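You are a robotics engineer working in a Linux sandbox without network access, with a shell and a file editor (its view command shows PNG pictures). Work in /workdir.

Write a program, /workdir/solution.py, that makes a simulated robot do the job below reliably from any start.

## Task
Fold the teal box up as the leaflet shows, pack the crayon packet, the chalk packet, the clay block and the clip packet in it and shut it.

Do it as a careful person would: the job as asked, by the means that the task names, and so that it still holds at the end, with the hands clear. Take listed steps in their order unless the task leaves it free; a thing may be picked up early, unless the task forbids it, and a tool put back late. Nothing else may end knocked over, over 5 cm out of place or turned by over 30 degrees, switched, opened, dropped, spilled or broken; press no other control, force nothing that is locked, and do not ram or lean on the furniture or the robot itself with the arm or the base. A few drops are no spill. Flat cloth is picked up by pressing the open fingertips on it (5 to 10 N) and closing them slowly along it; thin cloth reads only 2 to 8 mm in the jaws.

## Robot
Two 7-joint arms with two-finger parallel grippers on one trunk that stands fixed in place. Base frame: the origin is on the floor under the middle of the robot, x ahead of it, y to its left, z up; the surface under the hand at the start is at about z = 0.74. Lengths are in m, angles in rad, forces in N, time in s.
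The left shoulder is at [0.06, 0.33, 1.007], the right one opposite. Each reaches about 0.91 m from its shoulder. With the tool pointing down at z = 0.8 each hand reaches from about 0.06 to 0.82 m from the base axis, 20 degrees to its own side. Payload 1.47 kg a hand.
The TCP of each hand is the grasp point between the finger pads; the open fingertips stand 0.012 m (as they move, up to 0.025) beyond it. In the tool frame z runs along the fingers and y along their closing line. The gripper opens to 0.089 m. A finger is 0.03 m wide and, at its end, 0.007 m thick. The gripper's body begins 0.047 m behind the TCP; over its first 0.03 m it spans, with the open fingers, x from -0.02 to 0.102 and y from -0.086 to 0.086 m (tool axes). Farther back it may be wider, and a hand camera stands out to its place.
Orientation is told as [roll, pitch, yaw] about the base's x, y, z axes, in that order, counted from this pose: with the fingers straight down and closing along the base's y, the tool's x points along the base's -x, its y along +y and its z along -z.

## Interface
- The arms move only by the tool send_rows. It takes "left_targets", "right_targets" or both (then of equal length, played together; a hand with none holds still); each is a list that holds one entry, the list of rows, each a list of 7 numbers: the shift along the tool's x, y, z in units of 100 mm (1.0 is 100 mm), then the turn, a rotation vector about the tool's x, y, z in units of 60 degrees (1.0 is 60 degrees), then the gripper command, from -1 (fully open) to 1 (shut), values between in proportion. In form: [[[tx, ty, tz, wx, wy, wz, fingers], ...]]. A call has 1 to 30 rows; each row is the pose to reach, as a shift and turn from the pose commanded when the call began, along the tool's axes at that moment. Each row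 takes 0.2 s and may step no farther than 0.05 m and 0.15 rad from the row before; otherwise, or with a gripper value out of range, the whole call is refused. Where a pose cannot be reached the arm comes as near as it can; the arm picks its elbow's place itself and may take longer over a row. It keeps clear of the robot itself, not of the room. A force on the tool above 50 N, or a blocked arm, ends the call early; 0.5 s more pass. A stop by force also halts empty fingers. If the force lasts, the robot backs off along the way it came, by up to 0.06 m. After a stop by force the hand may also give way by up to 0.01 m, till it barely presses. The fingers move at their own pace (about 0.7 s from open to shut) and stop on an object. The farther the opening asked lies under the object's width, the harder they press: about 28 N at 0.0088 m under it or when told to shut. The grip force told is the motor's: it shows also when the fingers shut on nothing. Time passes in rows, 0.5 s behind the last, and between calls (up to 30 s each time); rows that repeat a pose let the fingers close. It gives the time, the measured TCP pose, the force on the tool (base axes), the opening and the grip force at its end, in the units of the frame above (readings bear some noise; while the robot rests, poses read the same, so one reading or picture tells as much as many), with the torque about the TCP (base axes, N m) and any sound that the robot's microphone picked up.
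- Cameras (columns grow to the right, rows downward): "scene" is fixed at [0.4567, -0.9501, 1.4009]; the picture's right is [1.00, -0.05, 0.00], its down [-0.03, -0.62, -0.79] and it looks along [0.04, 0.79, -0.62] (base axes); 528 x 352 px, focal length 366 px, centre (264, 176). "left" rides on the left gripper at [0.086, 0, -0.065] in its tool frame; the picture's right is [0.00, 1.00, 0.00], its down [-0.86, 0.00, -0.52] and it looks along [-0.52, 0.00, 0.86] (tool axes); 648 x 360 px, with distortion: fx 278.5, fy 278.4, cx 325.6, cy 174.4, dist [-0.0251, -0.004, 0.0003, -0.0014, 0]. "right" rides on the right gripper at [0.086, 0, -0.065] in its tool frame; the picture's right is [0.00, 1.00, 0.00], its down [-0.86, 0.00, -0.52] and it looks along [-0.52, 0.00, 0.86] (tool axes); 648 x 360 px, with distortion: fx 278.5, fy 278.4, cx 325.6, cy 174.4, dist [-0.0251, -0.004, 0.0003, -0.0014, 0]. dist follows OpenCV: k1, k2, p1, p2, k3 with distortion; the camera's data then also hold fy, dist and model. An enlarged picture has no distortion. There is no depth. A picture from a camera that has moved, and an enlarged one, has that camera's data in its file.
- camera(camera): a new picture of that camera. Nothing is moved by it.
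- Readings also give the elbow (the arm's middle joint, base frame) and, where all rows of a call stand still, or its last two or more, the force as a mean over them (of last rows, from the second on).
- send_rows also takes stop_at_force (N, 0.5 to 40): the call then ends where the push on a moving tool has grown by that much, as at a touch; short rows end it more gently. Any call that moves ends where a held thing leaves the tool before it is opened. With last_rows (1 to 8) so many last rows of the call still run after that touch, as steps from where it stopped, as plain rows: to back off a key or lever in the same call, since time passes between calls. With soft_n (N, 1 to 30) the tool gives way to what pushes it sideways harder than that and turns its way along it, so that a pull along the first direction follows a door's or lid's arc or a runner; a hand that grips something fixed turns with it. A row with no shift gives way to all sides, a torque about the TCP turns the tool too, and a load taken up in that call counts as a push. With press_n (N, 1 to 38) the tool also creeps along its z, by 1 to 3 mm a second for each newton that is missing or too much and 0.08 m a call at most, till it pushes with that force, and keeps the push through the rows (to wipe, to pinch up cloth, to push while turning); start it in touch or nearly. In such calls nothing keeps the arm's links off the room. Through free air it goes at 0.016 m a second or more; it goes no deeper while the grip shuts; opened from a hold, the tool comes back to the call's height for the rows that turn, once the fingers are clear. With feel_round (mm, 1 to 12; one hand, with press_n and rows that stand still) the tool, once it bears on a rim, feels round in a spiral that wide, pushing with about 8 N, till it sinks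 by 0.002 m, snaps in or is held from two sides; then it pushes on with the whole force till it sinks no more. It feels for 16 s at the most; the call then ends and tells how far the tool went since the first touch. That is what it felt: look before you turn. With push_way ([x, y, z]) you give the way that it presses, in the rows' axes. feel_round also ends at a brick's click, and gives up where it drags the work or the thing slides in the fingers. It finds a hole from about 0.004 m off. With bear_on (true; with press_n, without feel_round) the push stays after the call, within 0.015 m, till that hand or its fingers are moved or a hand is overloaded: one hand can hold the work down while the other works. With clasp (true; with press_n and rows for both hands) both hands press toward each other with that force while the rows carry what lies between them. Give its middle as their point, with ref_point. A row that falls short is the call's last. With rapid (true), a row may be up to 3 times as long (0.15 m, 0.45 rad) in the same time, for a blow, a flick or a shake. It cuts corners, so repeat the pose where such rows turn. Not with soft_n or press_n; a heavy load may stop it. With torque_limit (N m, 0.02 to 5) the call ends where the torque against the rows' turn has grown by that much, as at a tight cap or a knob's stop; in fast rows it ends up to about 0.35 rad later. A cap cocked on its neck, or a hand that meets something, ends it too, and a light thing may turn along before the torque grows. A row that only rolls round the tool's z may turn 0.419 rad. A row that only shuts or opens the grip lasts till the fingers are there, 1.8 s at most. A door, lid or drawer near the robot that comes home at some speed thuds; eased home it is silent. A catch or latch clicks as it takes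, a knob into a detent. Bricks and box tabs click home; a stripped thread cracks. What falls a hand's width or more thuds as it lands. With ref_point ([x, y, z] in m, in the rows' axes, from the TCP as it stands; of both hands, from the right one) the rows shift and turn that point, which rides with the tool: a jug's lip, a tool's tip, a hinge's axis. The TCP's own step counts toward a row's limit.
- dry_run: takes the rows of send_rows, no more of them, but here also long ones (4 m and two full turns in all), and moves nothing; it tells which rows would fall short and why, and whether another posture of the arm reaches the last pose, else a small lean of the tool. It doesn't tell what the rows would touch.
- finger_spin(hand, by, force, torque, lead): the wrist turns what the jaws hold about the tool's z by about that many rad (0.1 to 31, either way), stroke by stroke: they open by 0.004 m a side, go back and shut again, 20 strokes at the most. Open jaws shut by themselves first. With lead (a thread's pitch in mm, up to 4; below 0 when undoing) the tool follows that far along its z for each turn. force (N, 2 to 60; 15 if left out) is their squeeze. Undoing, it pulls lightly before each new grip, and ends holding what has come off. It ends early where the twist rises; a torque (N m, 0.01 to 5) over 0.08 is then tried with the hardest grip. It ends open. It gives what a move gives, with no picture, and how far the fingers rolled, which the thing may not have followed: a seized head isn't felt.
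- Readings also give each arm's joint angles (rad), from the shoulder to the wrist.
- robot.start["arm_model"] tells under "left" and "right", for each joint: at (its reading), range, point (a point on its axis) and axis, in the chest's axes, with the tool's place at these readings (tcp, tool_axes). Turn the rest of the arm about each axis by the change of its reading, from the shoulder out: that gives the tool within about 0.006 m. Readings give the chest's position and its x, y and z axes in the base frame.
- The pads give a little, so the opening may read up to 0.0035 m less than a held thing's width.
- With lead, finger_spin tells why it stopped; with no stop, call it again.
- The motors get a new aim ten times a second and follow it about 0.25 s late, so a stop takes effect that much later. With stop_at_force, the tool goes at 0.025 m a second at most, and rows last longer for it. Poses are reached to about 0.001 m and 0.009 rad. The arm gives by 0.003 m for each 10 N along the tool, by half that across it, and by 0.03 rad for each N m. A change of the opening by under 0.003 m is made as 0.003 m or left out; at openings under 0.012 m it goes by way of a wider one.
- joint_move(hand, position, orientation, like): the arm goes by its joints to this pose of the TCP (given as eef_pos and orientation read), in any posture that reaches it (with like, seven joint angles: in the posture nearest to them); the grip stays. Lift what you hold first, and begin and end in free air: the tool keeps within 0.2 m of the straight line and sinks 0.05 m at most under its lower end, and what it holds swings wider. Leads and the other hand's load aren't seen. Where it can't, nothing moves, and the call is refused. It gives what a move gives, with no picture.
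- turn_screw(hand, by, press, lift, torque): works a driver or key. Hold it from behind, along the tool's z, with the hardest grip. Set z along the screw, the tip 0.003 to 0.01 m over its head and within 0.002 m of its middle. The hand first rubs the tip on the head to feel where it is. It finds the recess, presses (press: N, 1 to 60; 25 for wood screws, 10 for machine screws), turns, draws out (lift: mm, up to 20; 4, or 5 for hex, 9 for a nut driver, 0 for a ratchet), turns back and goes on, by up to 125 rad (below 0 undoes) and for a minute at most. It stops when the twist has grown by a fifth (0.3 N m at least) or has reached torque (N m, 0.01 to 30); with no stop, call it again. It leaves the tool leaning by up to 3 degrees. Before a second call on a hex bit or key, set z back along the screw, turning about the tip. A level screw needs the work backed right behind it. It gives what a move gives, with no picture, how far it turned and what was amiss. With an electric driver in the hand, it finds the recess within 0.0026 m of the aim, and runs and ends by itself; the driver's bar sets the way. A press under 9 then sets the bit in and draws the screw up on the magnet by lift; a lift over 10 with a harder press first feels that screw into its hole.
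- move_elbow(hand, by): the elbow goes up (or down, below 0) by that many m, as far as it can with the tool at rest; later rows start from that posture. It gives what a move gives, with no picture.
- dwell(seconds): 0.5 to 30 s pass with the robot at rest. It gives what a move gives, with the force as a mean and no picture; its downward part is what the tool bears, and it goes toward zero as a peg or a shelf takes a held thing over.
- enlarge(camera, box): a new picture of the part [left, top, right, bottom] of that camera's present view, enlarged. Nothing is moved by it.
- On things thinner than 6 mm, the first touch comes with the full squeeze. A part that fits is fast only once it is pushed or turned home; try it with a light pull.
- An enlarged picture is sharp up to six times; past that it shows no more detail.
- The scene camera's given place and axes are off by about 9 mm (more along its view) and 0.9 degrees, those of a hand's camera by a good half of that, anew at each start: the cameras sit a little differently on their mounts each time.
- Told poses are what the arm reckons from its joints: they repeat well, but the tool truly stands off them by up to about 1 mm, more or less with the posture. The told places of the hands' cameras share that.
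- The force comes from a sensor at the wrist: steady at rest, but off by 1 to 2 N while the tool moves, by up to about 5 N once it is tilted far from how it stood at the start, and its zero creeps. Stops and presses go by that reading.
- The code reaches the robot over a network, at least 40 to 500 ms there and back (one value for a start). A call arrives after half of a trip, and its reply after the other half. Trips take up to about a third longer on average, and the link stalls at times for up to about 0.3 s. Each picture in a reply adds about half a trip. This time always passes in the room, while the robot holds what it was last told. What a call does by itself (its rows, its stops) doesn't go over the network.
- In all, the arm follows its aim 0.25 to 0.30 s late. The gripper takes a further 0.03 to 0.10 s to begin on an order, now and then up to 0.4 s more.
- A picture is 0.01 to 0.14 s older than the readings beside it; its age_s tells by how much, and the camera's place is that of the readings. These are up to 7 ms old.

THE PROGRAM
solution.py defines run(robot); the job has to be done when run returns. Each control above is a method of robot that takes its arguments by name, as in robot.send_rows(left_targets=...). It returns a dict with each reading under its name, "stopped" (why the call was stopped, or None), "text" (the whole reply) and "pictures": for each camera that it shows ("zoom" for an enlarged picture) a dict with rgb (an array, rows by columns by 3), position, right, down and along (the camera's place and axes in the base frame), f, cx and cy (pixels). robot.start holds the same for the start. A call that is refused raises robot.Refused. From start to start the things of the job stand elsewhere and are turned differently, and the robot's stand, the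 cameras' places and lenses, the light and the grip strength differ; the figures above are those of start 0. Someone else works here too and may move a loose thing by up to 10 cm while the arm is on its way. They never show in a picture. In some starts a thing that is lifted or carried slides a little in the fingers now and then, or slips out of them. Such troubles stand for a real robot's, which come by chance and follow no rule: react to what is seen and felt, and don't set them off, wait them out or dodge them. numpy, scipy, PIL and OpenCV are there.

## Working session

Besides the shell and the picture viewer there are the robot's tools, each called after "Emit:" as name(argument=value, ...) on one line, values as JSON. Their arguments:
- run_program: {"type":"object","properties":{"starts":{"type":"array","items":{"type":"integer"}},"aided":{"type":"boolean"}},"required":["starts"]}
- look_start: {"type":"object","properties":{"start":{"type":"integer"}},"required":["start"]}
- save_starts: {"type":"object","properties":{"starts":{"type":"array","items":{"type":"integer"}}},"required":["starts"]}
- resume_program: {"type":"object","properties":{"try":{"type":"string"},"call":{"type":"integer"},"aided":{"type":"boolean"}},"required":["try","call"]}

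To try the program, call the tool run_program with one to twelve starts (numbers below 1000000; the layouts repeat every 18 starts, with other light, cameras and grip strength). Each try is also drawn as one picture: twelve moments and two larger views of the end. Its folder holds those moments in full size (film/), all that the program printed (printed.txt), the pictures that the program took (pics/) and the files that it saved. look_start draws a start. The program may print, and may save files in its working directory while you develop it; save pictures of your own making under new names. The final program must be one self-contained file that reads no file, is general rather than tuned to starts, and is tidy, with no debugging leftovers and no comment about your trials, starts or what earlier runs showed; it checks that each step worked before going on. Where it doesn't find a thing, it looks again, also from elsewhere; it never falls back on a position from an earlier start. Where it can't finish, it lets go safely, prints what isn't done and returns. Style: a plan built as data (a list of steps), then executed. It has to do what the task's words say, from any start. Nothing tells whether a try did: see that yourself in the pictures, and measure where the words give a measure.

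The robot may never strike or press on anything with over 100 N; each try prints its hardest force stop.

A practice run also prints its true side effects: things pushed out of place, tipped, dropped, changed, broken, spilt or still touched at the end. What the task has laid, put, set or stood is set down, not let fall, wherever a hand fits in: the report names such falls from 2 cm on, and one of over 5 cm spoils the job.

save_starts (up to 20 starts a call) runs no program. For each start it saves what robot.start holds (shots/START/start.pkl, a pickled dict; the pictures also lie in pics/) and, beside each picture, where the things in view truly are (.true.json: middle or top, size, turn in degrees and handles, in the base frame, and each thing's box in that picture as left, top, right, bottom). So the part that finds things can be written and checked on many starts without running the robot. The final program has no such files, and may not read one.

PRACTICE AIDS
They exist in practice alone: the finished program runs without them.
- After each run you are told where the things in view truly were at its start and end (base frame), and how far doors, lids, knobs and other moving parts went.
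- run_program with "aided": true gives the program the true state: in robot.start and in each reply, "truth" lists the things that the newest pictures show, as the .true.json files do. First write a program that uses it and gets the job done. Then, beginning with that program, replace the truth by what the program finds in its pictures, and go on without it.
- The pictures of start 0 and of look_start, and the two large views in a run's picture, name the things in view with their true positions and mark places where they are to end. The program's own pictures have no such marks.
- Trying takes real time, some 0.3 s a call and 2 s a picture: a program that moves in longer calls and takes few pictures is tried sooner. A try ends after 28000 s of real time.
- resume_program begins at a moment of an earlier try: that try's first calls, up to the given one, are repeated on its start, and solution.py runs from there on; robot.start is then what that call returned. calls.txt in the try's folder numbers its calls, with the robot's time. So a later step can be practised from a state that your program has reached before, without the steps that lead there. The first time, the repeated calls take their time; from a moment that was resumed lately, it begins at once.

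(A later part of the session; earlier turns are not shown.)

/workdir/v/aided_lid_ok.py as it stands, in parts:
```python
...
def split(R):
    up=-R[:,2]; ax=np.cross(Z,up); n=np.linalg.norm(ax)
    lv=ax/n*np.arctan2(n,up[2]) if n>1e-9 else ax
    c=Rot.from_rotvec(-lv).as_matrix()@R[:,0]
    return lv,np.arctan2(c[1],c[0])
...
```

Emit:
run_program(starts=[81,82,83,84,85,86,87,88,89,90], aided=false)

```text
start 81: the program ran to its end; ended at 952 s after 421 calls; force stops 0; side effects: none; picture: runs/075_start81/film.png
truly, at the start (base frame, m): teal box middle [0.515, -0.069, 0.741], turned 178.0 degrees; crayon packet middle [0.727, 0.291, 0.757], turned 118.0 degrees; teal box inside top [0.515, -0.071, 0.743], turned 178.0 degrees; chalk packet middle [0.686, 0.371, 0.759], turned 118.0 degrees; clay block middle [0.612, 0.231, 0.758], turned 118.0 degrees; clip packet middle [0.571, 0.311, 0.758], turned 118.0 degrees; teal box front wall middle [0.518, 0.044, 0.741], turned to -0.0 degrees (shut 90.0, open 0.0); teal box left side middle [0.643, -0.073, 0.741], turned to 0.0 degrees (shut 90.0, open 0.0); teal box wall top middle [0.519, 0.074, 0.741], turned to -0.0 degrees (shut 90.0, open 0.0); teal box left front ear middle [0.646, 0.04, 0.741], turned to -0.0 degrees (shut 90.0, open 0.0); teal box back wall middle [0.512, -0.183, 0.741], turned to -0.0 degrees (shut 90.0, open 0.0); teal box inner wall middle [0.519, 0.103, 0.741], turned to -0.0 degrees (shut 90.0, open 0.0); teal box right side middle [0.387, -0.066, 0.741], turned to 0.0 degrees (shut 90.0, open 0.0); teal box right front ear middle [0.39, 0.047, 0.741], turned to -0.0 degrees (shut 90.0, open 0.0); teal box left back ear middle [0.64, -0.185, 0.741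], turned to 0.0 degrees (shut 90.0, open 0.0); teal box right back ear middle [0.384, -0.178, 0.741], turned to 0.0 degrees (shut 90.0, open 0.0)
truly, at the end (base frame, m): teal box wall top middle [0.488, -0.011, 0.795], turned to 87.4 degrees (shut 90.0, open 0.0); teal box front wall middle [0.488, -0.008, 0.768], turned to 89.5 degrees (shut 90.0, open 0.0); teal box inner wall middle [0.489, -0.015, 0.769], turned to 91.8 degrees (shut 90.0, open 0.0); teal box lid flap middle [0.49, -0.02, 0.766], turned to 85.3 degrees (shut 90.0, open 0.0); teal box lid middle [0.504, -0.101, 0.791], turned to 94.5 degrees (shut 90.0, open 0.0); teal box left side middle [0.603, -0.076, 0.768], turned to 89.7 degrees (shut 90.0, open 0.0); teal box left lid wing middle [0.597, -0.082, 0.77], turned to 94.9 degrees (shut 90.0, open 0.0); teal box right lid wing middle [0.41, -0.115, 0.77], turned to 94.9 degrees (shut 90.0, open 0.0); teal box right side middle [0.402, -0.111, 0.768], turned to 89.7 degrees (shut 90.0, open 0.0); teal box back wall middle [0.518, -0.18, 0.768], turned to 87.8 degrees (shut 90.0, open 0.0); order board middle [0.649, 0.301, 0.744], turned 118.0 degrees; box leaflet middle [0.867, -0.205, 0.873], turned -98.0 degrees; practice cloth middle [0.71, -0.688, 0.755], its own corners [[0.623, -0.621, 0.76], [0.602, -0.756, 0.742], [0.788, -0.744, 0.752], [0.808, -0.641, 0.741]], 31% lying open
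truly, parts that move: teal box front wall turns from 90 (shut) to 0 (open) degrees: -0 at the start, -0.1 to 90.5 on the way, 89.5 at the end; teal box left side turns from 90 (shut) to 0 (open) degrees: 0 at the start, 0 to 146.1 on the way, 89.7 at the end; teal box wall top turns from 90 (shut) to 0 (open) degrees: -0 at the start, -0.3 to 97.5 on the way, 87.4 at the end; teal box left front ear turns from 90 (shut) to 0 (open) degrees: -0 at the start, -27.3 to 149.7 on the way, 89.6 at the end; teal box back wall turns from 90 (shut) to 0 (open) degrees: -0 at the start, -0.6 to 90.5 on the way, 87.8 at the end; teal box inner wall turns from 90 (shut) to 0 (open) degrees: -0 at the start, -3.1 to 109.3 on the way, 91.8 at the end; teal box right side turns from 90 (shut) to 0 (open) degrees: 0 at the start, 0 to 146.9 on the way, 89.7 at the end; teal box right front ear turns from 90 (shut) to 0 (open) degrees: -0 at the start, -27.9 to 149.4 on the way, 89.6 at the end
Could not fold the right wing: the right wing stands at only 26 degrees
Could not pack the chalk packet: the packet is not in the fingers
The box is folded, packed and shut.

start 82: the program ran to its end; ended at 774 s after 371 calls; force stops 0; side effects: none; picture: runs/075_start82/film.png
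truly, at the start (base frame, m): teal box middle [0.45, -0.154, 0.741], turned -161.0 degrees; crayon packet middle [0.69, 0.14, 0.757], turned 66.0 degrees; teal box inside top [0.45, -0.155, 0.743], turned -161.0 degrees; chalk packet middle [0.726, 0.223, 0.759], turned 66.0 degrees; clay block middle [0.57, 0.193, 0.758], turned 66.0 degrees; clip packet middle [0.606, 0.275, 0.758], turned 66.0 degrees; teal box front wall middle [0.413, -0.046, 0.741], turned to -0.0 degrees (shut 90.0, open 0.0); teal box right side middle [0.328, -0.195, 0.741], turned to 0.0 degrees (shut 90.0, open 0.0); teal box back wall middle [0.486, -0.261, 0.741], turned to -0.0 degrees (shut 90.0, open 0.0); teal box wall top middle [0.404, -0.018, 0.741], turned to -0.0 degrees (shut 90.0, open 0.0); teal box left side middle [0.571, -0.112, 0.741], turned to 0.0 degrees (shut 90.0, open 0.0); teal box right front ear middle [0.292, -0.088, 0.741], turned to -0.0 degrees (shut 90.0, open 0.0); teal box inner wall middle [0.394, 0.01, 0.741], turned to -0.0 degrees (shut 90.0, open 0.0); teal box right back ear middle [0.365, -0.301, 0.741], turned to 0.0 degrees (shut 90.0, open 0.0); teal box left front ear middle [0.535, -0.006, 0.741], turned to -0.0 degrees (shut 90.0, open 0.0); teal box left back ear middle [0.607, -0.219, 0.741], turned to 0.0 degrees (shut 90.0, open 0.0)
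truly, at the end (base frame, m): teal box wall top middle [0.48, -0.007, 0.795], turned to 86.7 degrees (shut 90.0, open 0.0); teal box front wall middle [0.48, -0.004, 0.768], turned to 89.5 degrees (shut 90.0, open 0.0); teal box inner wall middle [0.481, -0.011, 0.769], turned to 92.5 degrees (shut 90.0, open 0.0); teal box lid flap middle [0.481, -0.015, 0.766], turned to 86.4 degrees (shut 90.0, open 0.0); teal box lid middle [0.486, -0.096, 0.791], turned to 93.5 degrees (shut 90.0, open 0.0); teal box left lid wing middle [0.581, -0.088, 0.77], turned to 94.0 degrees (shut 90.0, open 0.0); teal box left side middle [0.587, -0.084, 0.768], turned to 89.6 degrees (shut 90.0, open 0.0); order board middle [0.648, 0.208, 0.744], turned 66.0 degrees; teal box right lid wing middle [0.389, -0.1, 0.77], turned to 90.3 degrees (shut 90.0, open 0.0); teal box right side middle [0.384, -0.097, 0.768], turned to 89.6 degrees (shut 90.0, open 0.0); teal box back wall middle [0.492, -0.177, 0.768], turned to 88.8 degrees (shut 90.0, open 0.0); box leaflet middle [0.823, -0.235, 0.873], turned -73.0 degrees
truly, parts that move: teal box front wall turns from 90 (shut) to 0 (open) degrees: -0 at the start, -0.2 to 90.5 on the way, 89.5 at the end; teal box right side turns from 90 (shut) to 0 (open) degrees: 0 at the start, 0 to 145.7 on the way, 89.6 at the end; teal box back wall turns from 90 (shut) to 0 (open) degrees: -0 at the start, -0.7 to 90.5 on the way, 88.8 at the end; teal box wall top turns from 90 (shut) to 0 (open) degrees: -0 at the start, -0.3 to 97.9 on the way, 86.7 at the end; teal box left side turns from 90 (shut) to 0 (open) degrees: 0 at the start, 0 to 146.7 on the way, 89.6 at the end; teal box right front ear turns from 90 (shut) to 0 (open) degrees: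 -0 at the start, -26.1 to 149.9 on the way, 89.6 at the end; teal box inner wall turns from 90 (shut) to 0 (open) degrees: -0 at the start, -3.3 to 109.1 on the way, 92.5 at the end; teal box right back ear turns from 90 (shut) to 0 (open) degrees: 0 at the start, -26.1 to 150.6 on the way, 89.5 at the end
The box is folded, packed and shut.

start 83: the program ran to its end; ended at 875 s after 413 calls; force stops 0; side effects: none; picture: runs/075_start83/film.png
truly, at the start (base frame, m): teal box middle [0.49, -0.276, 0.741], turned 180.0 degrees; crayon packet middle [0.437, 0.079, 0.757], turned -88.0 degrees; teal box inside top [0.49, -0.277, 0.743], turned 180.0 degrees; chalk packet middle [0.441, -0.011, 0.759], turned -88.0 degrees; clay block middle [0.567, 0.084, 0.758], turned -88.0 degrees; clip packet middle [0.571, -0.006, 0.758], turned -88.0 degrees; order board middle [0.504, 0.036, 0.744], turned -88.0 degrees; teal box right side middle [0.362, -0.275, 0.741], turned to 0.0 degrees (shut 90.0, open 0.0); teal box right front ear middle [0.362, -0.162, 0.741], turned to -0.0 degrees (shut 90.0, open 0.0); teal box front wall middle [0.49, -0.162, 0.741], turned to -0.0 degrees (shut 90.0, open 0.0); teal box wall top middle [0.49, -0.132, 0.741], turned to -0.0 degrees (shut 90.0, open 0.0); teal box inner wall middle [0.491, -0.103, 0.741], turned to -0.0 degrees (shut 90.0, open 0.0); teal box right back ear middle [0.361, -0.387, 0.741], turned to 0.0 degrees (shut 90.0, open 0.0); teal box back wall middle [0.489, -0.389, 0.741], turned to -0.0 degrees (shut 90.0, open 0.0); teal box left side middle [0.618, -0.276, 0.741], turned to 0.0 degrees (shut 90.0, open 0.0); teal box left front ear middle [0.618, -0.164, 0.741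], turned to -0.0 degrees (shut 90.0, open 0.0)
truly, at the end (base frame, m): teal box middle [0.407, -0.175, 0.741], turned -172.0 degrees; teal box wall top middle [0.394, -0.093, 0.795], turned to 84.4 degrees (shut 90.0, open 0.0); teal box front wall middle [0.394, -0.089, 0.768], turned to 89.5 degrees (shut 90.0, open 0.0); teal box inner wall middle [0.395, -0.096, 0.769], turned to 94.8 degrees (shut 90.0, open 0.0); teal box lid flap middle [0.395, -0.101, 0.767], turned to 86.0 degrees (shut 90.0, open 0.0); order board middle [0.504, 0.036, 0.744], turned -88.0 degrees; teal box lid middle [0.408, -0.182, 0.792], turned to 93.9 degrees (shut 90.0, open 0.0); teal box left lid wing middle [0.502, -0.165, 0.771], turned to 93.6 degrees (shut 90.0, open 0.0); teal box left side middle [0.507, -0.16, 0.768], turned to 89.6 degrees (shut 90.0, open 0.0); teal box right lid wing middle [0.312, -0.193, 0.771], turned to 91.5 degrees (shut 90.0, open 0.0); teal box right side middle [0.306, -0.19, 0.768], turned to 89.6 degrees (shut 90.0, open 0.0); teal box back wall middle [0.419, -0.262, 0.768], turned to 88.0 degrees (shut 90.0, open 0.0); box leaflet middle [0.741, -0.37, 0.873], turned -93.0 degrees
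truly, parts that move: teal box right side turns from 90 (shut) to 0 (open) degrees: 0 at the start, 0 to 145.2 on the way, 89.6 at the end; teal box right front ear turns from 90 (shut) to 0 (open) degrees: -0 at the start, -25 to 148.8 on the way, 89.6 at the end; teal box front wall turns from 90 (shut) to 0 (open) degrees: -0 at the start, -0.2 to 90.5 on the way, 89.5 at the end; teal box wall top turns from 90 (shut) to 0 (open) degrees: -0 at the start, -0.3 to 97.5 on the way, 84.4 at the end; teal box inner wall turns from 90 (shut) to 0 (open) degrees: -0 at the start, -1.4 to 109 on the way, 94.8 at the end; teal box right back ear turns from 90 (shut) to 0 (open) degrees: 0 at the start, -25 to 150.6 on the way, 89.5 at the end; teal box back wall turns from 90 (shut) to 0 (open) degrees: -0 at the start, -0.5 to 90.5 on the way, 88 at the end; teal box left side turns from 90 (shut) to 0 (open) degrees: 0 at the start, 0 to 145.5 on the way, 89.6 at the end
Could not pack the crayon packet: the crayon packet does not lie at its place
The box is folded, packed and shut.

start 84: the program ran to its end; ended at 855 s after 387 calls; force stops 0; side effects: none; picture: runs/075_start84/film.png
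truly, at the start (base frame, m): teal box middle [0.533, -0.158, 0.741], turned 177.0 degrees; crayon packet middle [0.473, 0.253, 0.757], turned -117.0 degrees; teal box inside top [0.533, -0.16, 0.743], turned 177.0 degrees; chalk packet middle [0.433, 0.172, 0.759], turned -117.0 degrees; clay block middle [0.589, 0.194, 0.758], turned -117.0 degrees; clip packet middle [0.549, 0.114, 0.758], turned -117.0 degrees; teal box left back ear middle [0.655, -0.277, 0.741], turned to 0.0 degrees (shut 90.0, open 0.0); teal box back wall middle [0.527, -0.271, 0.741], turned to -0.0 degrees (shut 90.0, open 0.0); teal box left side middle [0.661, -0.165, 0.741], turned to 0.0 degrees (shut 90.0, open 0.0); order board middle [0.511, 0.183, 0.744], turned -117.0 degrees; teal box left lid wing middle [0.639, -0.389, 0.741], turned to 0.0 degrees (shut 90.0, open 0.0); teal box lid middle [0.521, -0.379, 0.741], turned to 0.0 degrees (shut 90.0, open 0.0); box leaflet middle [0.842, -0.149, 0.873], turned -97.0 degrees; teal box left front ear middle [0.667, -0.052, 0.741], turned to -0.0 degrees (shut 90.0, open 0.0); teal box right back ear middle [0.399, -0.264, 0.741], turned to 0.0 degrees (shut 90.0, open 0.0); teal box front wall middle [0.539, -0.045, 0.741], turned to -0.0 degrees (shut 90.0, open 0.0)
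truly, at the end (base frame, m): teal box wall top middle [0.5, -0.007, 0.795], turned to 85.8 degrees (shut 90.0, open 0.0); teal box front wall middle [0.5, -0.004, 0.768], turned to 89.5 degrees (shut 90.0, open 0.0); teal box inner wall middle [0.5, -0.011, 0.769], turned to 93.4 degrees (shut 90.0, open 0.0); teal box lid flap middle [0.501, -0.015, 0.766], turned to 85.5 degrees (shut 90.0, open 0.0); teal box lid middle [0.508, -0.097, 0.791], turned to 94.3 degrees (shut 90.0, open 0.0); teal box left side middle [0.608, -0.082, 0.768], turned to 89.6 degrees (shut 90.0, open 0.0); teal box left lid wing middle [0.603, -0.086, 0.77], turned to 93.2 degrees (shut 90.0, open 0.0); order board middle [0.511, 0.183, 0.744], turned -117.0 degrees; teal box right side middle [0.406, -0.099, 0.768], turned to 90.0 degrees (shut 90.0, open 0.0); teal box back wall middle [0.514, -0.178, 0.768], turned to 88.0 degrees (shut 90.0, open 0.0); box leaflet middle [0.842, -0.149, 0.873], turned -97.0 degrees
truly, parts that move: teal box left back ear turns from 90 (shut) to 0 (open) degrees: 0 at the start, -25.6 to 149.6 on the way, 89.5 at the end; teal box back wall turns from 90 (shut) to 0 (open) degrees: -0 at the start, -1 to 90.5 on the way, 88 at the end; teal box left side turns from 90 (shut) to 0 (open) degrees: 0 at the start, 0 to 145.5 on the way, 89.6 at the end; teal box left lid wing turns from 90 (shut) to 0 (open) degrees: 0 at the start, 0 to 158.9 on the way, 93.2 at the end; teal box lid turns from 90 (shut) to 0 (open) degrees: 0 at the start, -1 to 94.3 on the way, 94.3 at the end; teal box left front ear turns from 90 (shut) to 0 (open) degrees: -0 at the start, -25.7 to 150 on the way, 89.6 at the end; teal box right back ear turns from 90 (shut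) to 0 (open) degrees: 0 at the start, -61.7 to 150.5 on the way, 89.5 at the end; teal box front wall turns from 90 (shut) to 0 (open) degrees: -0 at the start, -0.6 to 90.5 on the way, 89.5 at the end
The box is folded, packed and shut.

start 85: the program ran to its end; ended at 758 s after 377 calls; force stops 0; side effects: none; picture: runs/075_start85/film.png
truly, at the start (base frame, m): teal box middle [0.571, -0.254, 0.741], turned -169.0 degrees; crayon packet middle [0.702, 0.025, 0.757], turned 91.0 degrees; teal box inside top [0.571, -0.256, 0.743], turned -169.0 degrees; chalk packet middle [0.701, 0.115, 0.759], turned 91.0 degrees; clay block middle [0.572, 0.024, 0.758], turned 91.0 degrees; clip packet middle [0.571, 0.114, 0.758], turned 91.0 degrees; teal box right front ear middle [0.424, -0.169, 0.741], turned to -0.0 degrees (shut 90.0, open 0.0); teal box right side middle [0.445, -0.279, 0.741], turned to 0.0 degrees (shut 90.0, open 0.0); order board middle [0.636, 0.069, 0.744], turned 91.0 degrees; teal box front wall middle [0.549, -0.143, 0.741], turned to -0.0 degrees (shut 90.0, open 0.0); teal box inner wall middle [0.538, -0.085, 0.741], turned to -0.0 degrees (shut 90.0, open 0.0); teal box wall top middle [0.543, -0.114, 0.741], turned to -0.0 degrees (shut 90.0, open 0.0); teal box right back ear middle [0.467, -0.389, 0.741], turned to 0.0 degrees (shut 90.0, open 0.0); teal box back wall middle [0.593, -0.365, 0.741], turned to -0.0 degrees (shut 90.0, open 0.0); teal box left front ear middle [0.675, -0.119, 0.741], turned to -0.0 degrees (shut 90.0, open 0.0); teal box left side middle [0.697, -0.229, 0.741], turned to 0.0 degrees (shut 90.0, open 0.0)
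truly, at the end (base frame, m): teal box middle [0.47, -0.134, 0.741], turned -179.0 degrees; teal box wall top middle [0.468, -0.05, 0.795], turned to 84.5 degrees (shut 90.0, open 0.0); teal box front wall middle [0.468, -0.047, 0.768], turned to 89.5 degrees (shut 90.0, open 0.0); teal box inner wall middle [0.468, -0.054, 0.769], turned to 94.7 degrees (shut 90.0, open 0.0); teal box lid flap middle [0.468, -0.059, 0.767], turned to 85.6 degrees (shut 90.0, open 0.0); teal box lid middle [0.47, -0.141, 0.792], turned to 94.2 degrees (shut 90.0, open 0.0); teal box left lid wing middle [0.567, -0.136, 0.771], turned to 91.7 degrees (shut 90.0, open 0.0); teal box left side middle [0.572, -0.131, 0.768], turned to 89.6 degrees (shut 90.0, open 0.0); order board middle [0.636, 0.069, 0.744], turned 91.0 degrees; teal box right side middle [0.369, -0.136, 0.768], turned to 89.9 degrees (shut 90.0, open 0.0); teal box back wall middle [0.472, -0.222, 0.768], turned to 87.7 degrees (shut 90.0, open 0.0); box leaflet middle [0.859, -0.26, 0.873], turned -81.0 degrees
truly, parts that move: teal box right front ear turns from 90 (shut) to 0 (open) degrees: -0 at the start, -55.8 to 149.7 on the way, 89.6 at the end; teal box right side turns from 90 (shut) to 0 (open) degrees: 0 at the start, 0 to 154 on the way, 89.9 at the end; teal box front wall turns from 90 (shut) to 0 (open) degrees: -0 at the start, -0.1 to 90.5 on the way, 89.5 at the end; teal box inner wall turns from 90 (shut) to 0 (open) degrees: -0 at the start, -2.9 to 109 on the way, 94.7 at the end; teal box wall top turns from 90 (shut) to 0 (open) degrees: -0 at the start, -0.3 to 97.6 on the way, 84.5 at the end; teal box right back ear turns from 90 (shut) to 0 (open) degrees: 0 at the start, -55.7 to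 150.2 on the way, 89.5 at the end; teal box back wall turns from 90 (shut) to 0 (open) degrees: -0 at the start, -0.8 to 90.5 on the way, 87.7 at the end; teal box left front ear turns from 90 (shut) to 0 (open) degrees: -0 at the start, -27.9 to 149.7 on the way, 89.6 at the end
The box is folded, packed and shut.

start 86: the program ran to its end; ended at 801 s after 367 calls; force stops 0; side effects: none; picture: runs/075_start86/film.png
truly, at the start (base frame, m): teal box middle [0.499, -0.067, 0.741], turned 160.0 degrees; crayon packet middle [0.492, 0.221, 0.757], turned -8.0 degrees; teal box inside top [0.499, -0.069, 0.743], turned 160.0 degrees; chalk packet middle [0.581, 0.208, 0.759], turned -8.0 degrees; clay block middle [0.511, 0.35, 0.758], turned -8.0 degrees; clip packet middle [0.6, 0.337, 0.758], turned -8.0 degrees; order board middle [0.546, 0.279, 0.744], turned -8.0 degrees; teal box right side middle [0.379, -0.023, 0.741], turned to 0.0 degrees (shut 90.0, open 0.0); teal box back wall middle [0.461, -0.174, 0.741], turned to -0.0 degrees (shut 90.0, open 0.0); teal box front wall middle [0.538, 0.039, 0.741], turned to -0.0 degrees (shut 90.0, open 0.0); teal box right back ear middle [0.34, -0.129, 0.741], turned to 0.0 degrees (shut 90.0, open 0.0); teal box right front ear middle [0.418, 0.082, 0.741], turned to -0.0 degrees (shut 90.0, open 0.0); teal box wall top middle [0.548, 0.067, 0.741], turned to -0.0 degrees (shut 90.0, open 0.0); teal box left side middle [0.62, -0.111, 0.741], turned to 0.0 degrees (shut 90.0, open 0.0); teal box inner wall middle [0.558, 0.095, 0.741], turned to -0.0 degrees (shut 90.0, open 0.0); teal box left back ear middle [0.581, -0.217, 0.741], turned to 0.0 degrees (shut 90.0, open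 0.0)
truly, at the end (base frame, m): teal box middle [0.497, -0.109, 0.741], turned 179.0 degrees; teal box wall top middle [0.499, -0.026, 0.795], turned to 84.7 degrees (shut 90.0, open 0.0); teal box front wall middle [0.499, -0.022, 0.768], turned to 89.5 degrees (shut 90.0, open 0.0); teal box inner wall middle [0.499, -0.029, 0.769], turned to 94.5 degrees (shut 90.0, open 0.0); teal box lid flap middle [0.499, -0.034, 0.767], turned to 85.6 degrees (shut 90.0, open 0.0); teal box lid middle [0.497, -0.116, 0.792], turned to 94.2 degrees (shut 90.0, open 0.0); teal box left lid wing middle [0.594, -0.115, 0.771], turned to 92.3 degrees (shut 90.0, open 0.0); teal box left side middle [0.599, -0.111, 0.768], turned to 89.6 degrees (shut 90.0, open 0.0); teal box right side middle [0.396, -0.107, 0.768], turned to 89.6 degrees (shut 90.0, open 0.0); teal box back wall middle [0.496, -0.197, 0.768], turned to 87.7 degrees (shut 90.0, open 0.0); box leaflet middle [0.798, -0.173, 0.873], turned -92.0 degrees; order board middle [0.546, 0.279, 0.744], turned -8.0 degrees; practice cloth middle [0.66, -0.688, 0.755], its own corners [[0.573, -0.621, 0.76], [0.553, -0.755, 0.742], [0.738, -0.744, 0.752], [0.758, -0.641, 0.741]], 31% lying open
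truly, parts that move: teal box right side turns from 90 (shut) to 0 (open) degrees: 0 at the start, 0 to 146 on the way, 89.6 at the end; teal box back wall turns from 90 (shut) to 0 (open) degrees: -0 at the start, -0.3 to 90.5 on the way, 87.7 at the end; teal box front wall turns from 90 (shut) to 0 (open) degrees: -0 at the start, -0.8 to 90.5 on the way, 89.5 at the end; teal box right back ear turns from 90 (shut) to 0 (open) degrees: 0 at the start, -27.1 to 150 on the way, 89.7 at the end; teal box right front ear turns from 90 (shut) to 0 (open) degrees: -0 at the start, -27.1 to 149.9 on the way, 89.6 at the end; teal box wall top turns from 90 (shut) to 0 (open) degrees: -0 at the start, -0.3 to 97.9 on the way, 84.7 at the end; teal box left side turns from 90 (shut) to 0 (open) degrees: 0 at the start, 0 to 143.9 on the way, 89.6 at the end; teal box inner wall turns from 90 (shut) to 0 (open) degrees: -0 at the start, -1.6 to 109.7 on the way, 94.5 at the end
The box is folded, packed and shut.

start 87: the program ran to its end; ended at 896 s after 439 calls; force stops 0; side effects: none; picture: runs/075_start87/film.png
truly, at the start (base frame, m): teal box middle [0.421, -0.174, 0.741], turned 176.0 degrees; crayon packet middle [0.499, 0.286, 0.757], turned -88.0 degrees; teal box inside top [0.421, -0.176, 0.743], turned 176.0 degrees; chalk packet middle [0.502, 0.196, 0.759], turned -88.0 degrees; clay block middle [0.629, 0.29, 0.758], turned -88.0 degrees; clip packet middle [0.632, 0.2, 0.758], turned -88.0 degrees; teal box front wall middle [0.429, -0.061, 0.741], turned to -0.0 degrees (shut 90.0, open 0.0); teal box wall top middle [0.431, -0.031, 0.741], turned to -0.0 degrees (shut 90.0, open 0.0); teal box inner wall middle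 [0.433, -0.002, 0.741], turned to -0.0 degrees (shut 90.0, open 0.0); teal box left front ear middle [0.556, -0.071, 0.741], turned to -0.0 degrees (shut 90.0, open 0.0); teal box left side middle [0.549, -0.183, 0.741], turned to 0.0 degrees (shut 90.0, open 0.0); teal box right side middle [0.293, -0.165, 0.741], turned to 0.0 degrees (shut 90.0, open 0.0); teal box back wall middle [0.413, -0.287, 0.741], turned to -0.0 degrees (shut 90.0, open 0.0); order board middle [0.565, 0.243, 0.744], turned -88.0 degrees; teal box left back ear middle [0.541, -0.295, 0.741], turned to 0.0 degrees (shut 90.0, open 0.0); teal box right back ear middle [0.285, -0.277, 0.741], turned to 0.0 degrees (shut 90.0, open 0.0)
truly, at the end (base frame, m): teal box wall top middle [0.458, -0.026, 0.795], turned to 86.1 degrees (shut 90.0, open 0.0); teal box front wall middle [0.457, -0.022, 0.768], turned to 89.5 degrees (shut 90.0, open 0.0); teal box inner wall middle [0.458, -0.03, 0.769], turned to 93.1 degrees (shut 90.0, open 0.0); teal box lid flap middle [0.458, -0.034, 0.766], turned to 85.9 degrees (shut 90.0, open 0.0); teal box lid middle [0.465, -0.115, 0.791], turned to 94.0 degrees (shut 90.0, open 0.0); teal box left lid wing middle [0.56, -0.105, 0.77], turned to 93.3 degrees (shut 90.0, open 0.0); teal box left side middle [0.566, -0.101, 0.768], turned to 89.6 degrees (shut 90.0, open 0.0); teal box right lid wing middle [0.369, -0.121, 0.77], turned to 92.4 degrees (shut 90.0, open 0.0); teal box right side middle [0.363, -0.117, 0.768], turned to 89.9 degrees (shut 90.0, open 0.0); teal box back wall middle [0.471, -0.196, 0.768], turned to 88.4 degrees (shut 90.0, open 0.0); order board middle [0.566, 0.243, 0.744], turned -88.0 degrees; box leaflet middle [0.767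, -0.215, 0.873], turned -107.0 degrees
truly, parts that move: teal box front wall turns from 90 (shut) to 0 (open) degrees: -0 at the start, -0.3 to 90.5 on the way, 89.5 at the end; teal box wall top turns from 90 (shut) to 0 (open) degrees: -0 at the start, -0.3 to 97.5 on the way, 86.1 at the end; teal box inner wall turns from 90 (shut) to 0 (open) degrees: -0 at the start, -1 to 108.8 on the way, 93.1 at the end; teal box left front ear turns from 90 (shut) to 0 (open) degrees: -0 at the start, -24.2 to 149 on the way, 89.6 at the end; teal box left side turns from 90 (shut) to 0 (open) degrees: 0 at the start, 0 to 145 on the way, 89.6 at the end; teal box right side turns from 90 (shut) to 0 (open) degrees: 0 at the start, 0 to 154.7 on the way, 89.9 at the end; teal box back wall turns from 90 (shut) to 0 (open) degrees: -0 at the start, -0.7 to 90.5 on the way, 88.4 at the end; teal box left back ear turns from 90 (shut) to 0 (open) degrees: 0 at the start, -24.2 to 150.2 on the way, 89.5 at the end
Could not fold the right side up: the right side stands at only 5 degrees
Could not pack the crayon packet: a finger landed on something
The box is folded, packed and shut.

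start 88: the program ran to its end; ended at 824 s after 398 calls; force stops 0; side effects: none; picture: runs/075_start88/film.png
truly, at the start (base frame, m): teal box middle [0.508, -0.237, 0.741], turned 149.0 degrees; crayon packet middle [0.68, 0.138, 0.757], turned 95.0 degrees; teal box inside top [0.507, -0.239, 0.743], turned 149.0 degrees; chalk packet middle [0.672, 0.228, 0.759], turned 95.0 degrees; clay block middle [0.551, 0.127, 0.758], turned 95.0 degrees; clip packet middle [0.543, 0.216, 0.758], turned 95.0 degrees; order board middle [0.612, 0.177, 0.744], turned 95.0 degrees; teal box right side middle [0.398, -0.172, 0.741], turned to 0.0 degrees (shut 90.0, open 0.0); teal box right front ear middle [0.455, -0.075, 0.741], turned to -0.0 degrees (shut 90.0, open 0.0); teal box right back ear middle [0.34, -0.269, 0.741], turned to 0.0 degrees (shut 90.0, open 0.0); teal box inner wall middle [0.596, -0.089, 0.741], turned to -0.0 degrees (shut 90.0, open 0.0); teal box front wall middle [0.566, -0.14, 0.741], turned to -0.0 degrees (shut 90.0, open 0.0); teal box wall top middle [0.581, -0.114, 0.741], turned to -0.0 degrees (shut 90.0, open 0.0); teal box back wall middle [0.45, -0.335, 0.741], turned to -0.0 degrees (shut 90.0, open 0.0); teal box right lid wing middle [0.292, -0.37, 0.741], turned to 0.0 degrees (shut 90.0, open 0.0); teal box lid middle [0.395, -0.427, 0.741], turned to 0.0 degrees (shut 90.0, open 0.0)
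truly, at the end (base frame, m): teal box wall top middle [0.492, -0.021, 0.795], turned to 85.9 degrees (shut 90.0, open 0.0); teal box front wall middle [0.492, -0.018, 0.768], turned to 89.5 degrees (shut 90.0, open 0.0); teal box inner wall middle [0.492, -0.025, 0.769], turned to 93.3 degrees (shut 90.0, open 0.0); teal box lid flap middle [0.492, -0.03, 0.766], turned to 85.2 degrees (shut 90.0, open 0.0); teal box lid middle [0.493, -0.112, 0.791], turned to 94.6 degrees (shut 90.0, open 0.0); teal box left side middle [0.595, -0.103, 0.768], turned to 89.7 degrees (shut 90.0, open 0.0); teal box left lid wing middle [0.589, -0.107, 0.77], turned to 92.2 degrees (shut 90.0, open 0.0); order board middle [0.612, 0.177, 0.744], turned 95.0 degrees; teal box right side middle [0.392, -0.107, 0.768], turned to 89.8 degrees (shut 90.0, open 0.0); teal box back wall middle [0.495, -0.192, 0.768], turned to 87.8 degrees (shut 90.0, open 0.0); box leaflet middle [0.819, -0.183, 0.873], turned -93.0 degrees
truly, parts that move: teal box right side turns from 90 (shut) to 0 (open) degrees: 0 at the start, 0 to 152.3 on the way, 89.8 at the end; teal box right front ear turns from 90 (shut) to 0 (open) degrees: -0 at the start, -50.1 to 149.7 on the way, 89.6 at the end; teal box right back ear turns from 90 (shut) to 0 (open) degrees: 0 at the start, -50 to 149.9 on the way, 89.5 at the end; teal box inner wall turns from 90 (shut) to 0 (open) degrees: -0 at the start, -3.9 to 108.8 on the way, 93.3 at the end; teal box front wall turns from 90 (shut) to 0 (open) degrees: -0 at the start, -0.3 to 90.5 on the way, 89.5 at the end; teal box wall top turns from 90 (shut) to 0 (open) degrees: -0 at the start, -0.3 to 97.7 on the way, 85.9 at the end; teal box back wall turns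 from 90 (shut) to 0 (open) degrees: -0 at the start, -0.5 to 90.5 on the way, 87.8 at the end; teal box right lid wing turns from 90 (shut) to 0 (open) degrees: 0 at the start, 0 to 152.7 on the way, 89.2 at the end
Could not pack the clip packet: the packet is not in the fingers
The box is folded, packed and shut.

start 89: the program ran to its end; ended at 1004 s after 428 calls; force stops 0; side effects: none; picture: runs/075_start89/film.png
truly, at the start (base frame, m): teal box middle [0.523, -0.226, 0.741], turned 178.0 degrees; crayon packet middle [0.645, 0.026, 0.757], turned 45.0 degrees; teal box inside top [0.523, -0.228, 0.743], turned 178.0 degrees; chalk packet middle [0.708, 0.09, 0.759], turned 45.0 degrees; clay block middle [0.552, 0.117, 0.758], turned 45.0 degrees; clip packet middle [0.615, 0.181, 0.758], turned 45.0 degrees; teal box back wall middle [0.52, -0.339, 0.741], turned to -0.0 degrees (shut 90.0, open 0.0); teal box left back ear middle [0.648, -0.342, 0.741], turned to 0.0 degrees (shut 90.0, open 0.0); teal box left side middle [0.651, -0.229, 0.741], turned to 0.0 degrees (shut 90.0, open 0.0); teal box lid middle [0.517, -0.447, 0.741], turned to 0.0 degrees (shut 90.0, open 0.0); teal box left lid wing middle [0.634, -0.454, 0.741], turned to 0.0 degrees (shut 90.0, open 0.0); teal box right back ear middle [0.392, -0.335, 0.741], turned to 0.0 degrees (shut 90.0, open 0.0); teal box front wall middle [0.526, -0.113, 0.741], turned to -0.0 degrees (shut 90.0, open 0.0); teal box right side middle [0.394, -0.223, 0.741], turned to 0.0 degrees (shut 90.0, open 0.0); teal box left front ear middle [0.654, -0.117, 0.741], turned to -0.0 degrees (shut 90.0, open 0.0); teal box wall top middle [0.526, -0.083, 0.741], turned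 to -0.0 degrees (shut 90.0, open 0.0)
truly, at the end (base frame, m): teal box middle [0.485, -0.114, 0.741], turned -180.0 degrees; teal box wall top middle [0.484, -0.031, 0.795], turned to 86.9 degrees (shut 90.0, open 0.0); teal box front wall middle [0.484, -0.027, 0.768], turned to 89.5 degrees (shut 90.0, open 0.0); teal box inner wall middle [0.484, -0.035, 0.769], turned to 92.3 degrees (shut 90.0, open 0.0); teal box lid flap middle [0.484, -0.039, 0.767], turned to 85.5 degrees (shut 90.0, open 0.0); teal box lid middle [0.485, -0.121, 0.792], turned to 94.2 degrees (shut 90.0, open 0.0); teal box left lid wing middle [0.58, -0.118, 0.771], turned to 94.1 degrees (shut 90.0, open 0.0); teal box left side middle [0.587, -0.114, 0.768], turned to 89.6 degrees (shut 90.0, open 0.0); order board middle [0.63, 0.103, 0.744], turned 45.0 degrees; teal box right lid wing middle [0.39, -0.119, 0.771], turned to 94.5 degrees (shut 90.0, open 0.0); teal box right side middle [0.383, -0.115, 0.768], turned to 89.6 degrees (shut 90.0, open 0.0); teal box back wall middle [0.485, -0.202, 0.768], turned to 87.8 degrees (shut 90.0, open 0.0); box leaflet middle [0.866, -0.318, 0.873], turned -99.0 degrees
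truly, parts that move: teal box back wall turns from 90 (shut) to 0 (open) degrees: -0 at the start, -0.5 to 90.5 on the way, 87.8 at the end; teal box left back ear turns from 90 (shut) to 0 (open) degrees: 0 at the start, -26.5 to 150.1 on the way, 89.6 at the end; teal box left side turns from 90 (shut) to 0 (open) degrees: 0 at the start, 0 to 145.8 on the way, 89.6 at the end; teal box lid turns from 90 (shut) to 0 (open) degrees: 0 at the start, -0.3 to 94.2 on the way, 94.2 at the end; teal box left lid wing turns from 90 (shut) to 0 (open) degrees: 0 at the start, 0 to 160.4 on the way, 94.1 at the end; teal box right back ear turns from 90 (shut) to 0 (open) degrees: 0 at the start, -37.3 to 150.5 on the way, 89.5 at the end; teal box front wall turns from 90 (shut) to 0 (open) degrees: -0 at the start, -0.1 to 90.5 on the way, 89.5 at the end; teal box right side turns from 90 (shut) to 0 (open) degrees: 0 at the start, 0 to 149.1 on the way, 89.6 at the end
Could not fold the right wing: the box does not look as expected
The box is folded, packed and shut.

start 90: the program ran to its end; ended at 781 s after 398 calls; force stops 0; side effects: none; picture: runs/075_start90/film.png
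truly, at the start (base frame, m): teal box middle [0.462, -0.216, 0.741], turned -157.0 degrees; crayon packet middle [0.578, 0.161, 0.757], turned -88.0 degrees; teal box inside top [0.462, -0.217, 0.743], turned -157.0 degrees; chalk packet middle [0.58, 0.071, 0.759], turned -88.0 degrees; clay block middle [0.708, 0.165, 0.758], turned -88.0 degrees; clip packet middle [0.71, 0.075, 0.758], turned -88.0 degrees; teal box front wall middle [0.418, -0.111, 0.741], turned to -0.0 degrees (shut 90.0, open 0.0); teal box wall top middle [0.407, -0.084, 0.741], turned to -0.0 degrees (shut 90.0, open 0.0); order board middle [0.644, 0.118, 0.744], turned -88.0 degrees; teal box inner wall middle [0.395, -0.056, 0.741], turned to -0.0 degrees (shut 90.0, open 0.0); teal box left front ear middle [0.536, -0.063, 0.741], turned to -0.0 degrees (shut 90.0, open 0.0); teal box right front ear middle [0.3, -0.161, 0.741], turned to -0.0 degrees (shut 90.0, open 0.0); teal box left side middle [0.58, -0.166, 0.741], turned to 0.0 degrees (shut 90.0, open 0.0); teal box right side middle [0.343, -0.265, 0.741], turned to 0.0 degrees (shut 90.0, open 0.0); teal box back wall middle [0.505, -0.32, 0.741], turned to -0.0 degrees (shut 90.0, open 0.0); teal box left back ear middle [0.623, -0.27, 0.741], turned to 0.0 degrees (shut 90.0, open 0.0)
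truly, at the end (base frame, m): teal box middle [0.49, -0.106, 0.741], turned -179.0 degrees; teal box wall top middle [0.489, -0.023, 0.795], turned to 86.2 degrees (shut 90.0, open 0.0); teal box front wall middle [0.489, -0.019, 0.768], turned to 89.5 degrees (shut 90.0, open 0.0); teal box inner wall middle [0.489, -0.026, 0.769], turned to 93.0 degrees (shut 90.0, open 0.0); teal box lid flap middle [0.489, -0.031, 0.766], turned to 85.2 degrees (shut 90.0, open 0.0); teal box lid middle [0.49, -0.113, 0.791], turned to 94.5 degrees (shut 90.0, open 0.0); teal box left side middle [0.592, -0.104, 0.768], turned to 89.7 degrees (shut 90.0, open 0.0); teal box left lid wing middle [0.587, -0.109, 0.77], turned to 91.8 degrees (shut 90.0, open 0.0); order board middle [0.644, 0.118, 0.744], turned -88.0 degrees; teal box right side middle [0.389, -0.108, 0.768], turned to 89.9 degrees (shut 90.0, open 0.0); teal box back wall middle [0.492, -0.194, 0.768], turned to 87.8 degrees (shut 90.0, open 0.0); box leaflet middle [0.798, -0.257, 0.873], turned -77.0 degrees
truly, parts that move: teal box front wall turns from 90 (shut) to 0 (open) degrees: -0 at the start, -0.3 to 90.5 on the way, 89.5 at the end; teal box wall top turns from 90 (shut) to 0 (open) degrees: -0 at the start, -0.3 to 97.7 on the way, 86.2 at the end; teal box inner wall turns from 90 (shut) to 0 (open) degrees: -0 at the start, -1.6 to 109.1 on the way, 93 at the end; teal box left front ear turns from 90 (shut) to 0 (open) degrees: -0 at the start, -27.9 to 149.8 on the way, 89.6 at the end; teal box right front ear turns from 90 (shut) to 0 (open) degrees: -0 at the start, -54.2 to 149.6 on the way, 89.6 at the end; teal box left side turns from 90 (shut) to 0 (open) degrees: 0 at the start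, 0 to 146.8 on the way, 89.7 at the end; teal box right side turns from 90 (shut) to 0 (open) degrees: 0 at the start, 0 to 153.5 on the way, 89.9 at the end; teal box back wall turns from 90 (shut) to 0 (open) degrees: -0 at the start, -0.3 to 90.5 on the way, 87.8 at the end
The box is folded, packed and shut.
```

```bash
cd /workdir; ls runs/075_start81 runs/075_start81/film; ls runs/075_start81/pics | tail -12; cat mont.py | head -20; for d in runs/075_*; do echo $d $(grep -ciE "thud|fell|fall" $d/calls.txt); done; tail -5 runs/075_start81/calls.txt
```

```text
runs/075_start81:
calls.txt
film
film.png
pics
printed.txt
solution.py

runs/075_start81/film:
00_0s.png
01_43s.png
02_68s.png
03_109s.png
04_160s.png
05_231s.png
06_292s.png
07_409s.png
08_571s.png
09_747s.png
10_830s.png
11_952s.png
442_left.json
442_left.png
449_right.json
449_right.png
450_left.json
450_left.png
456_left.json
456_left.png
458_left.json
458_left.png
474_left.json
474_left.png
import sys
from PIL import Image
def mont(files,out,cols=3,scale=1.0):
    ims=[Image.open(f).convert('RGB') for f in files]
    if scale!=1: ims=[i.resize((int(i.width*scale),int(i.height*scale)),Image.LANCZOS) for i in ims]
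    w=max(i.width for i in ims);h=max(i.height for i in ims)
    W=Image.new('RGB',(w*cols,h*((len(ims)+cols-1)//cols)))
    for k,i in enumerate(ims): W.paste(i,((k%cols)*w,(k//cols)*h))
    W.save(out)
if __name__=='__main__':
    mont(sys.argv[4:],sys.argv[1],int(sys.argv[2]),float(sys.argv[3]))
runs/075_start81 0
runs/075_start82 0
runs/075_start83 0
runs/075_start84 0
runs/075_start85 0
runs/075_start86 0
runs/075_start87 0
runs/075_start88 0
runs/075_start89 0
runs/075_start90 0
417 941.5 s send_rows
418 943.1 s send_rows
419 947.3 s send_rows
420 951.2 s send_rows
421 951.5 s camera
```

View /workdir/runs/075_start83/film.png

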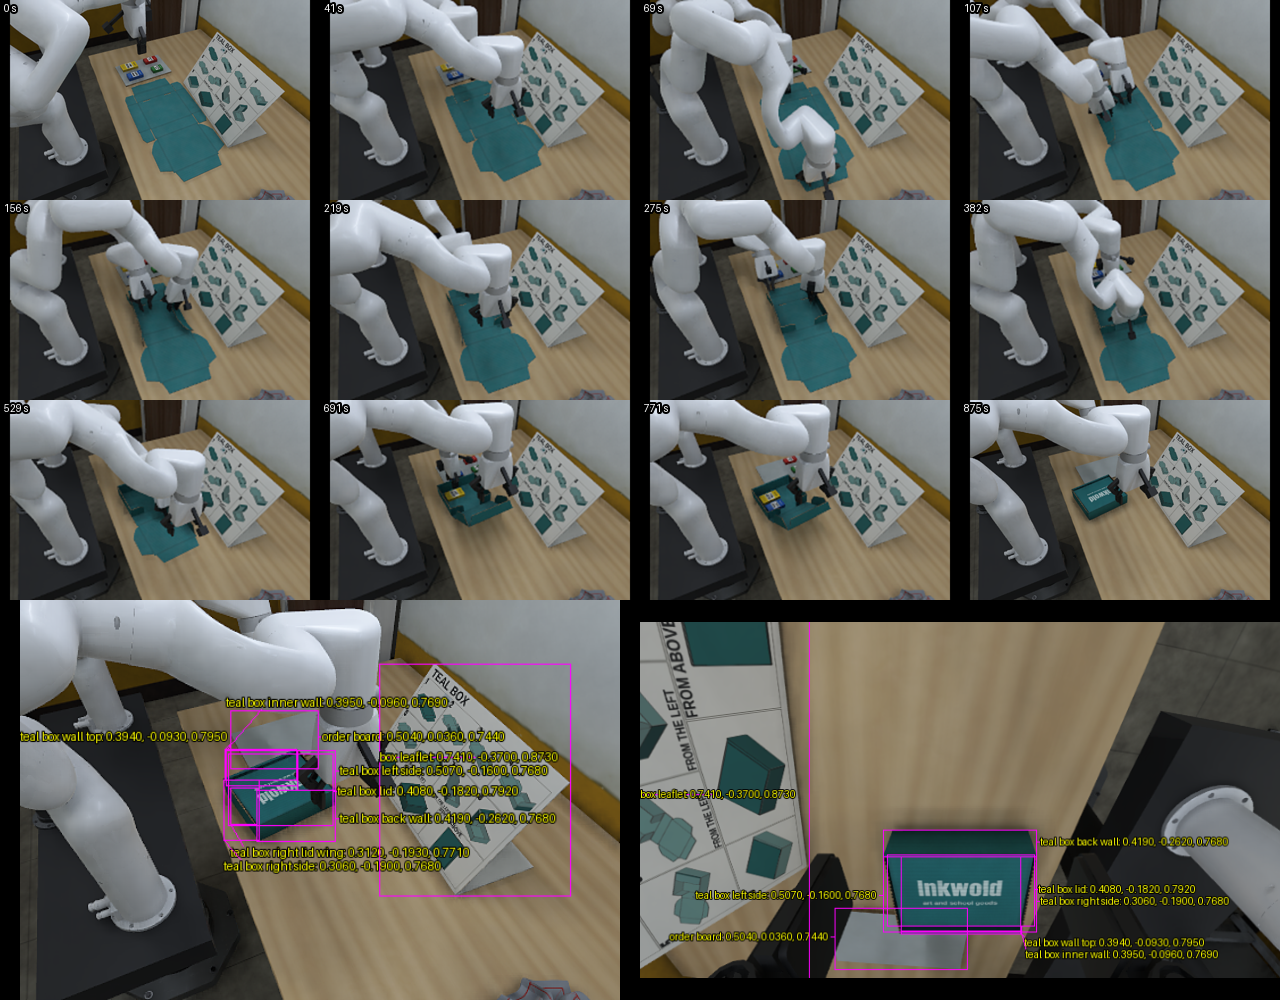

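```bash
cd /workdir && cat > endv.py <<'E'
import sys,glob,re
from PIL import Image,ImageDraw
ds=sorted(sum((glob.glob('runs/'+a) for a in sys.argv[1:]),[]),key=lambda d:int(d.split('start')[1]))
W=Image.new('RGB',(4*400,((len(ds)+1)//2)*222))
for k,d in enumerate(ds):
    p=sorted(glob.glob(d+'/pics/*_left.png'),key=lambda f:int(f.split('/')[-1].split('_')[0]))
    for j,f in enumerate((p[-3],p[-1])):
        im=Image.open(f).convert('RGB').resize((400,222),Image.LANCZOS); ImageDraw.Draw(im).text((4,4),d[5:],fill='red')
        W.paste(im,((2*(k%2)+j)*400,(k//2)*222))
W.save('v/end.png')
E
python3 endv.py '075_*'
```

```text
(no output)
```

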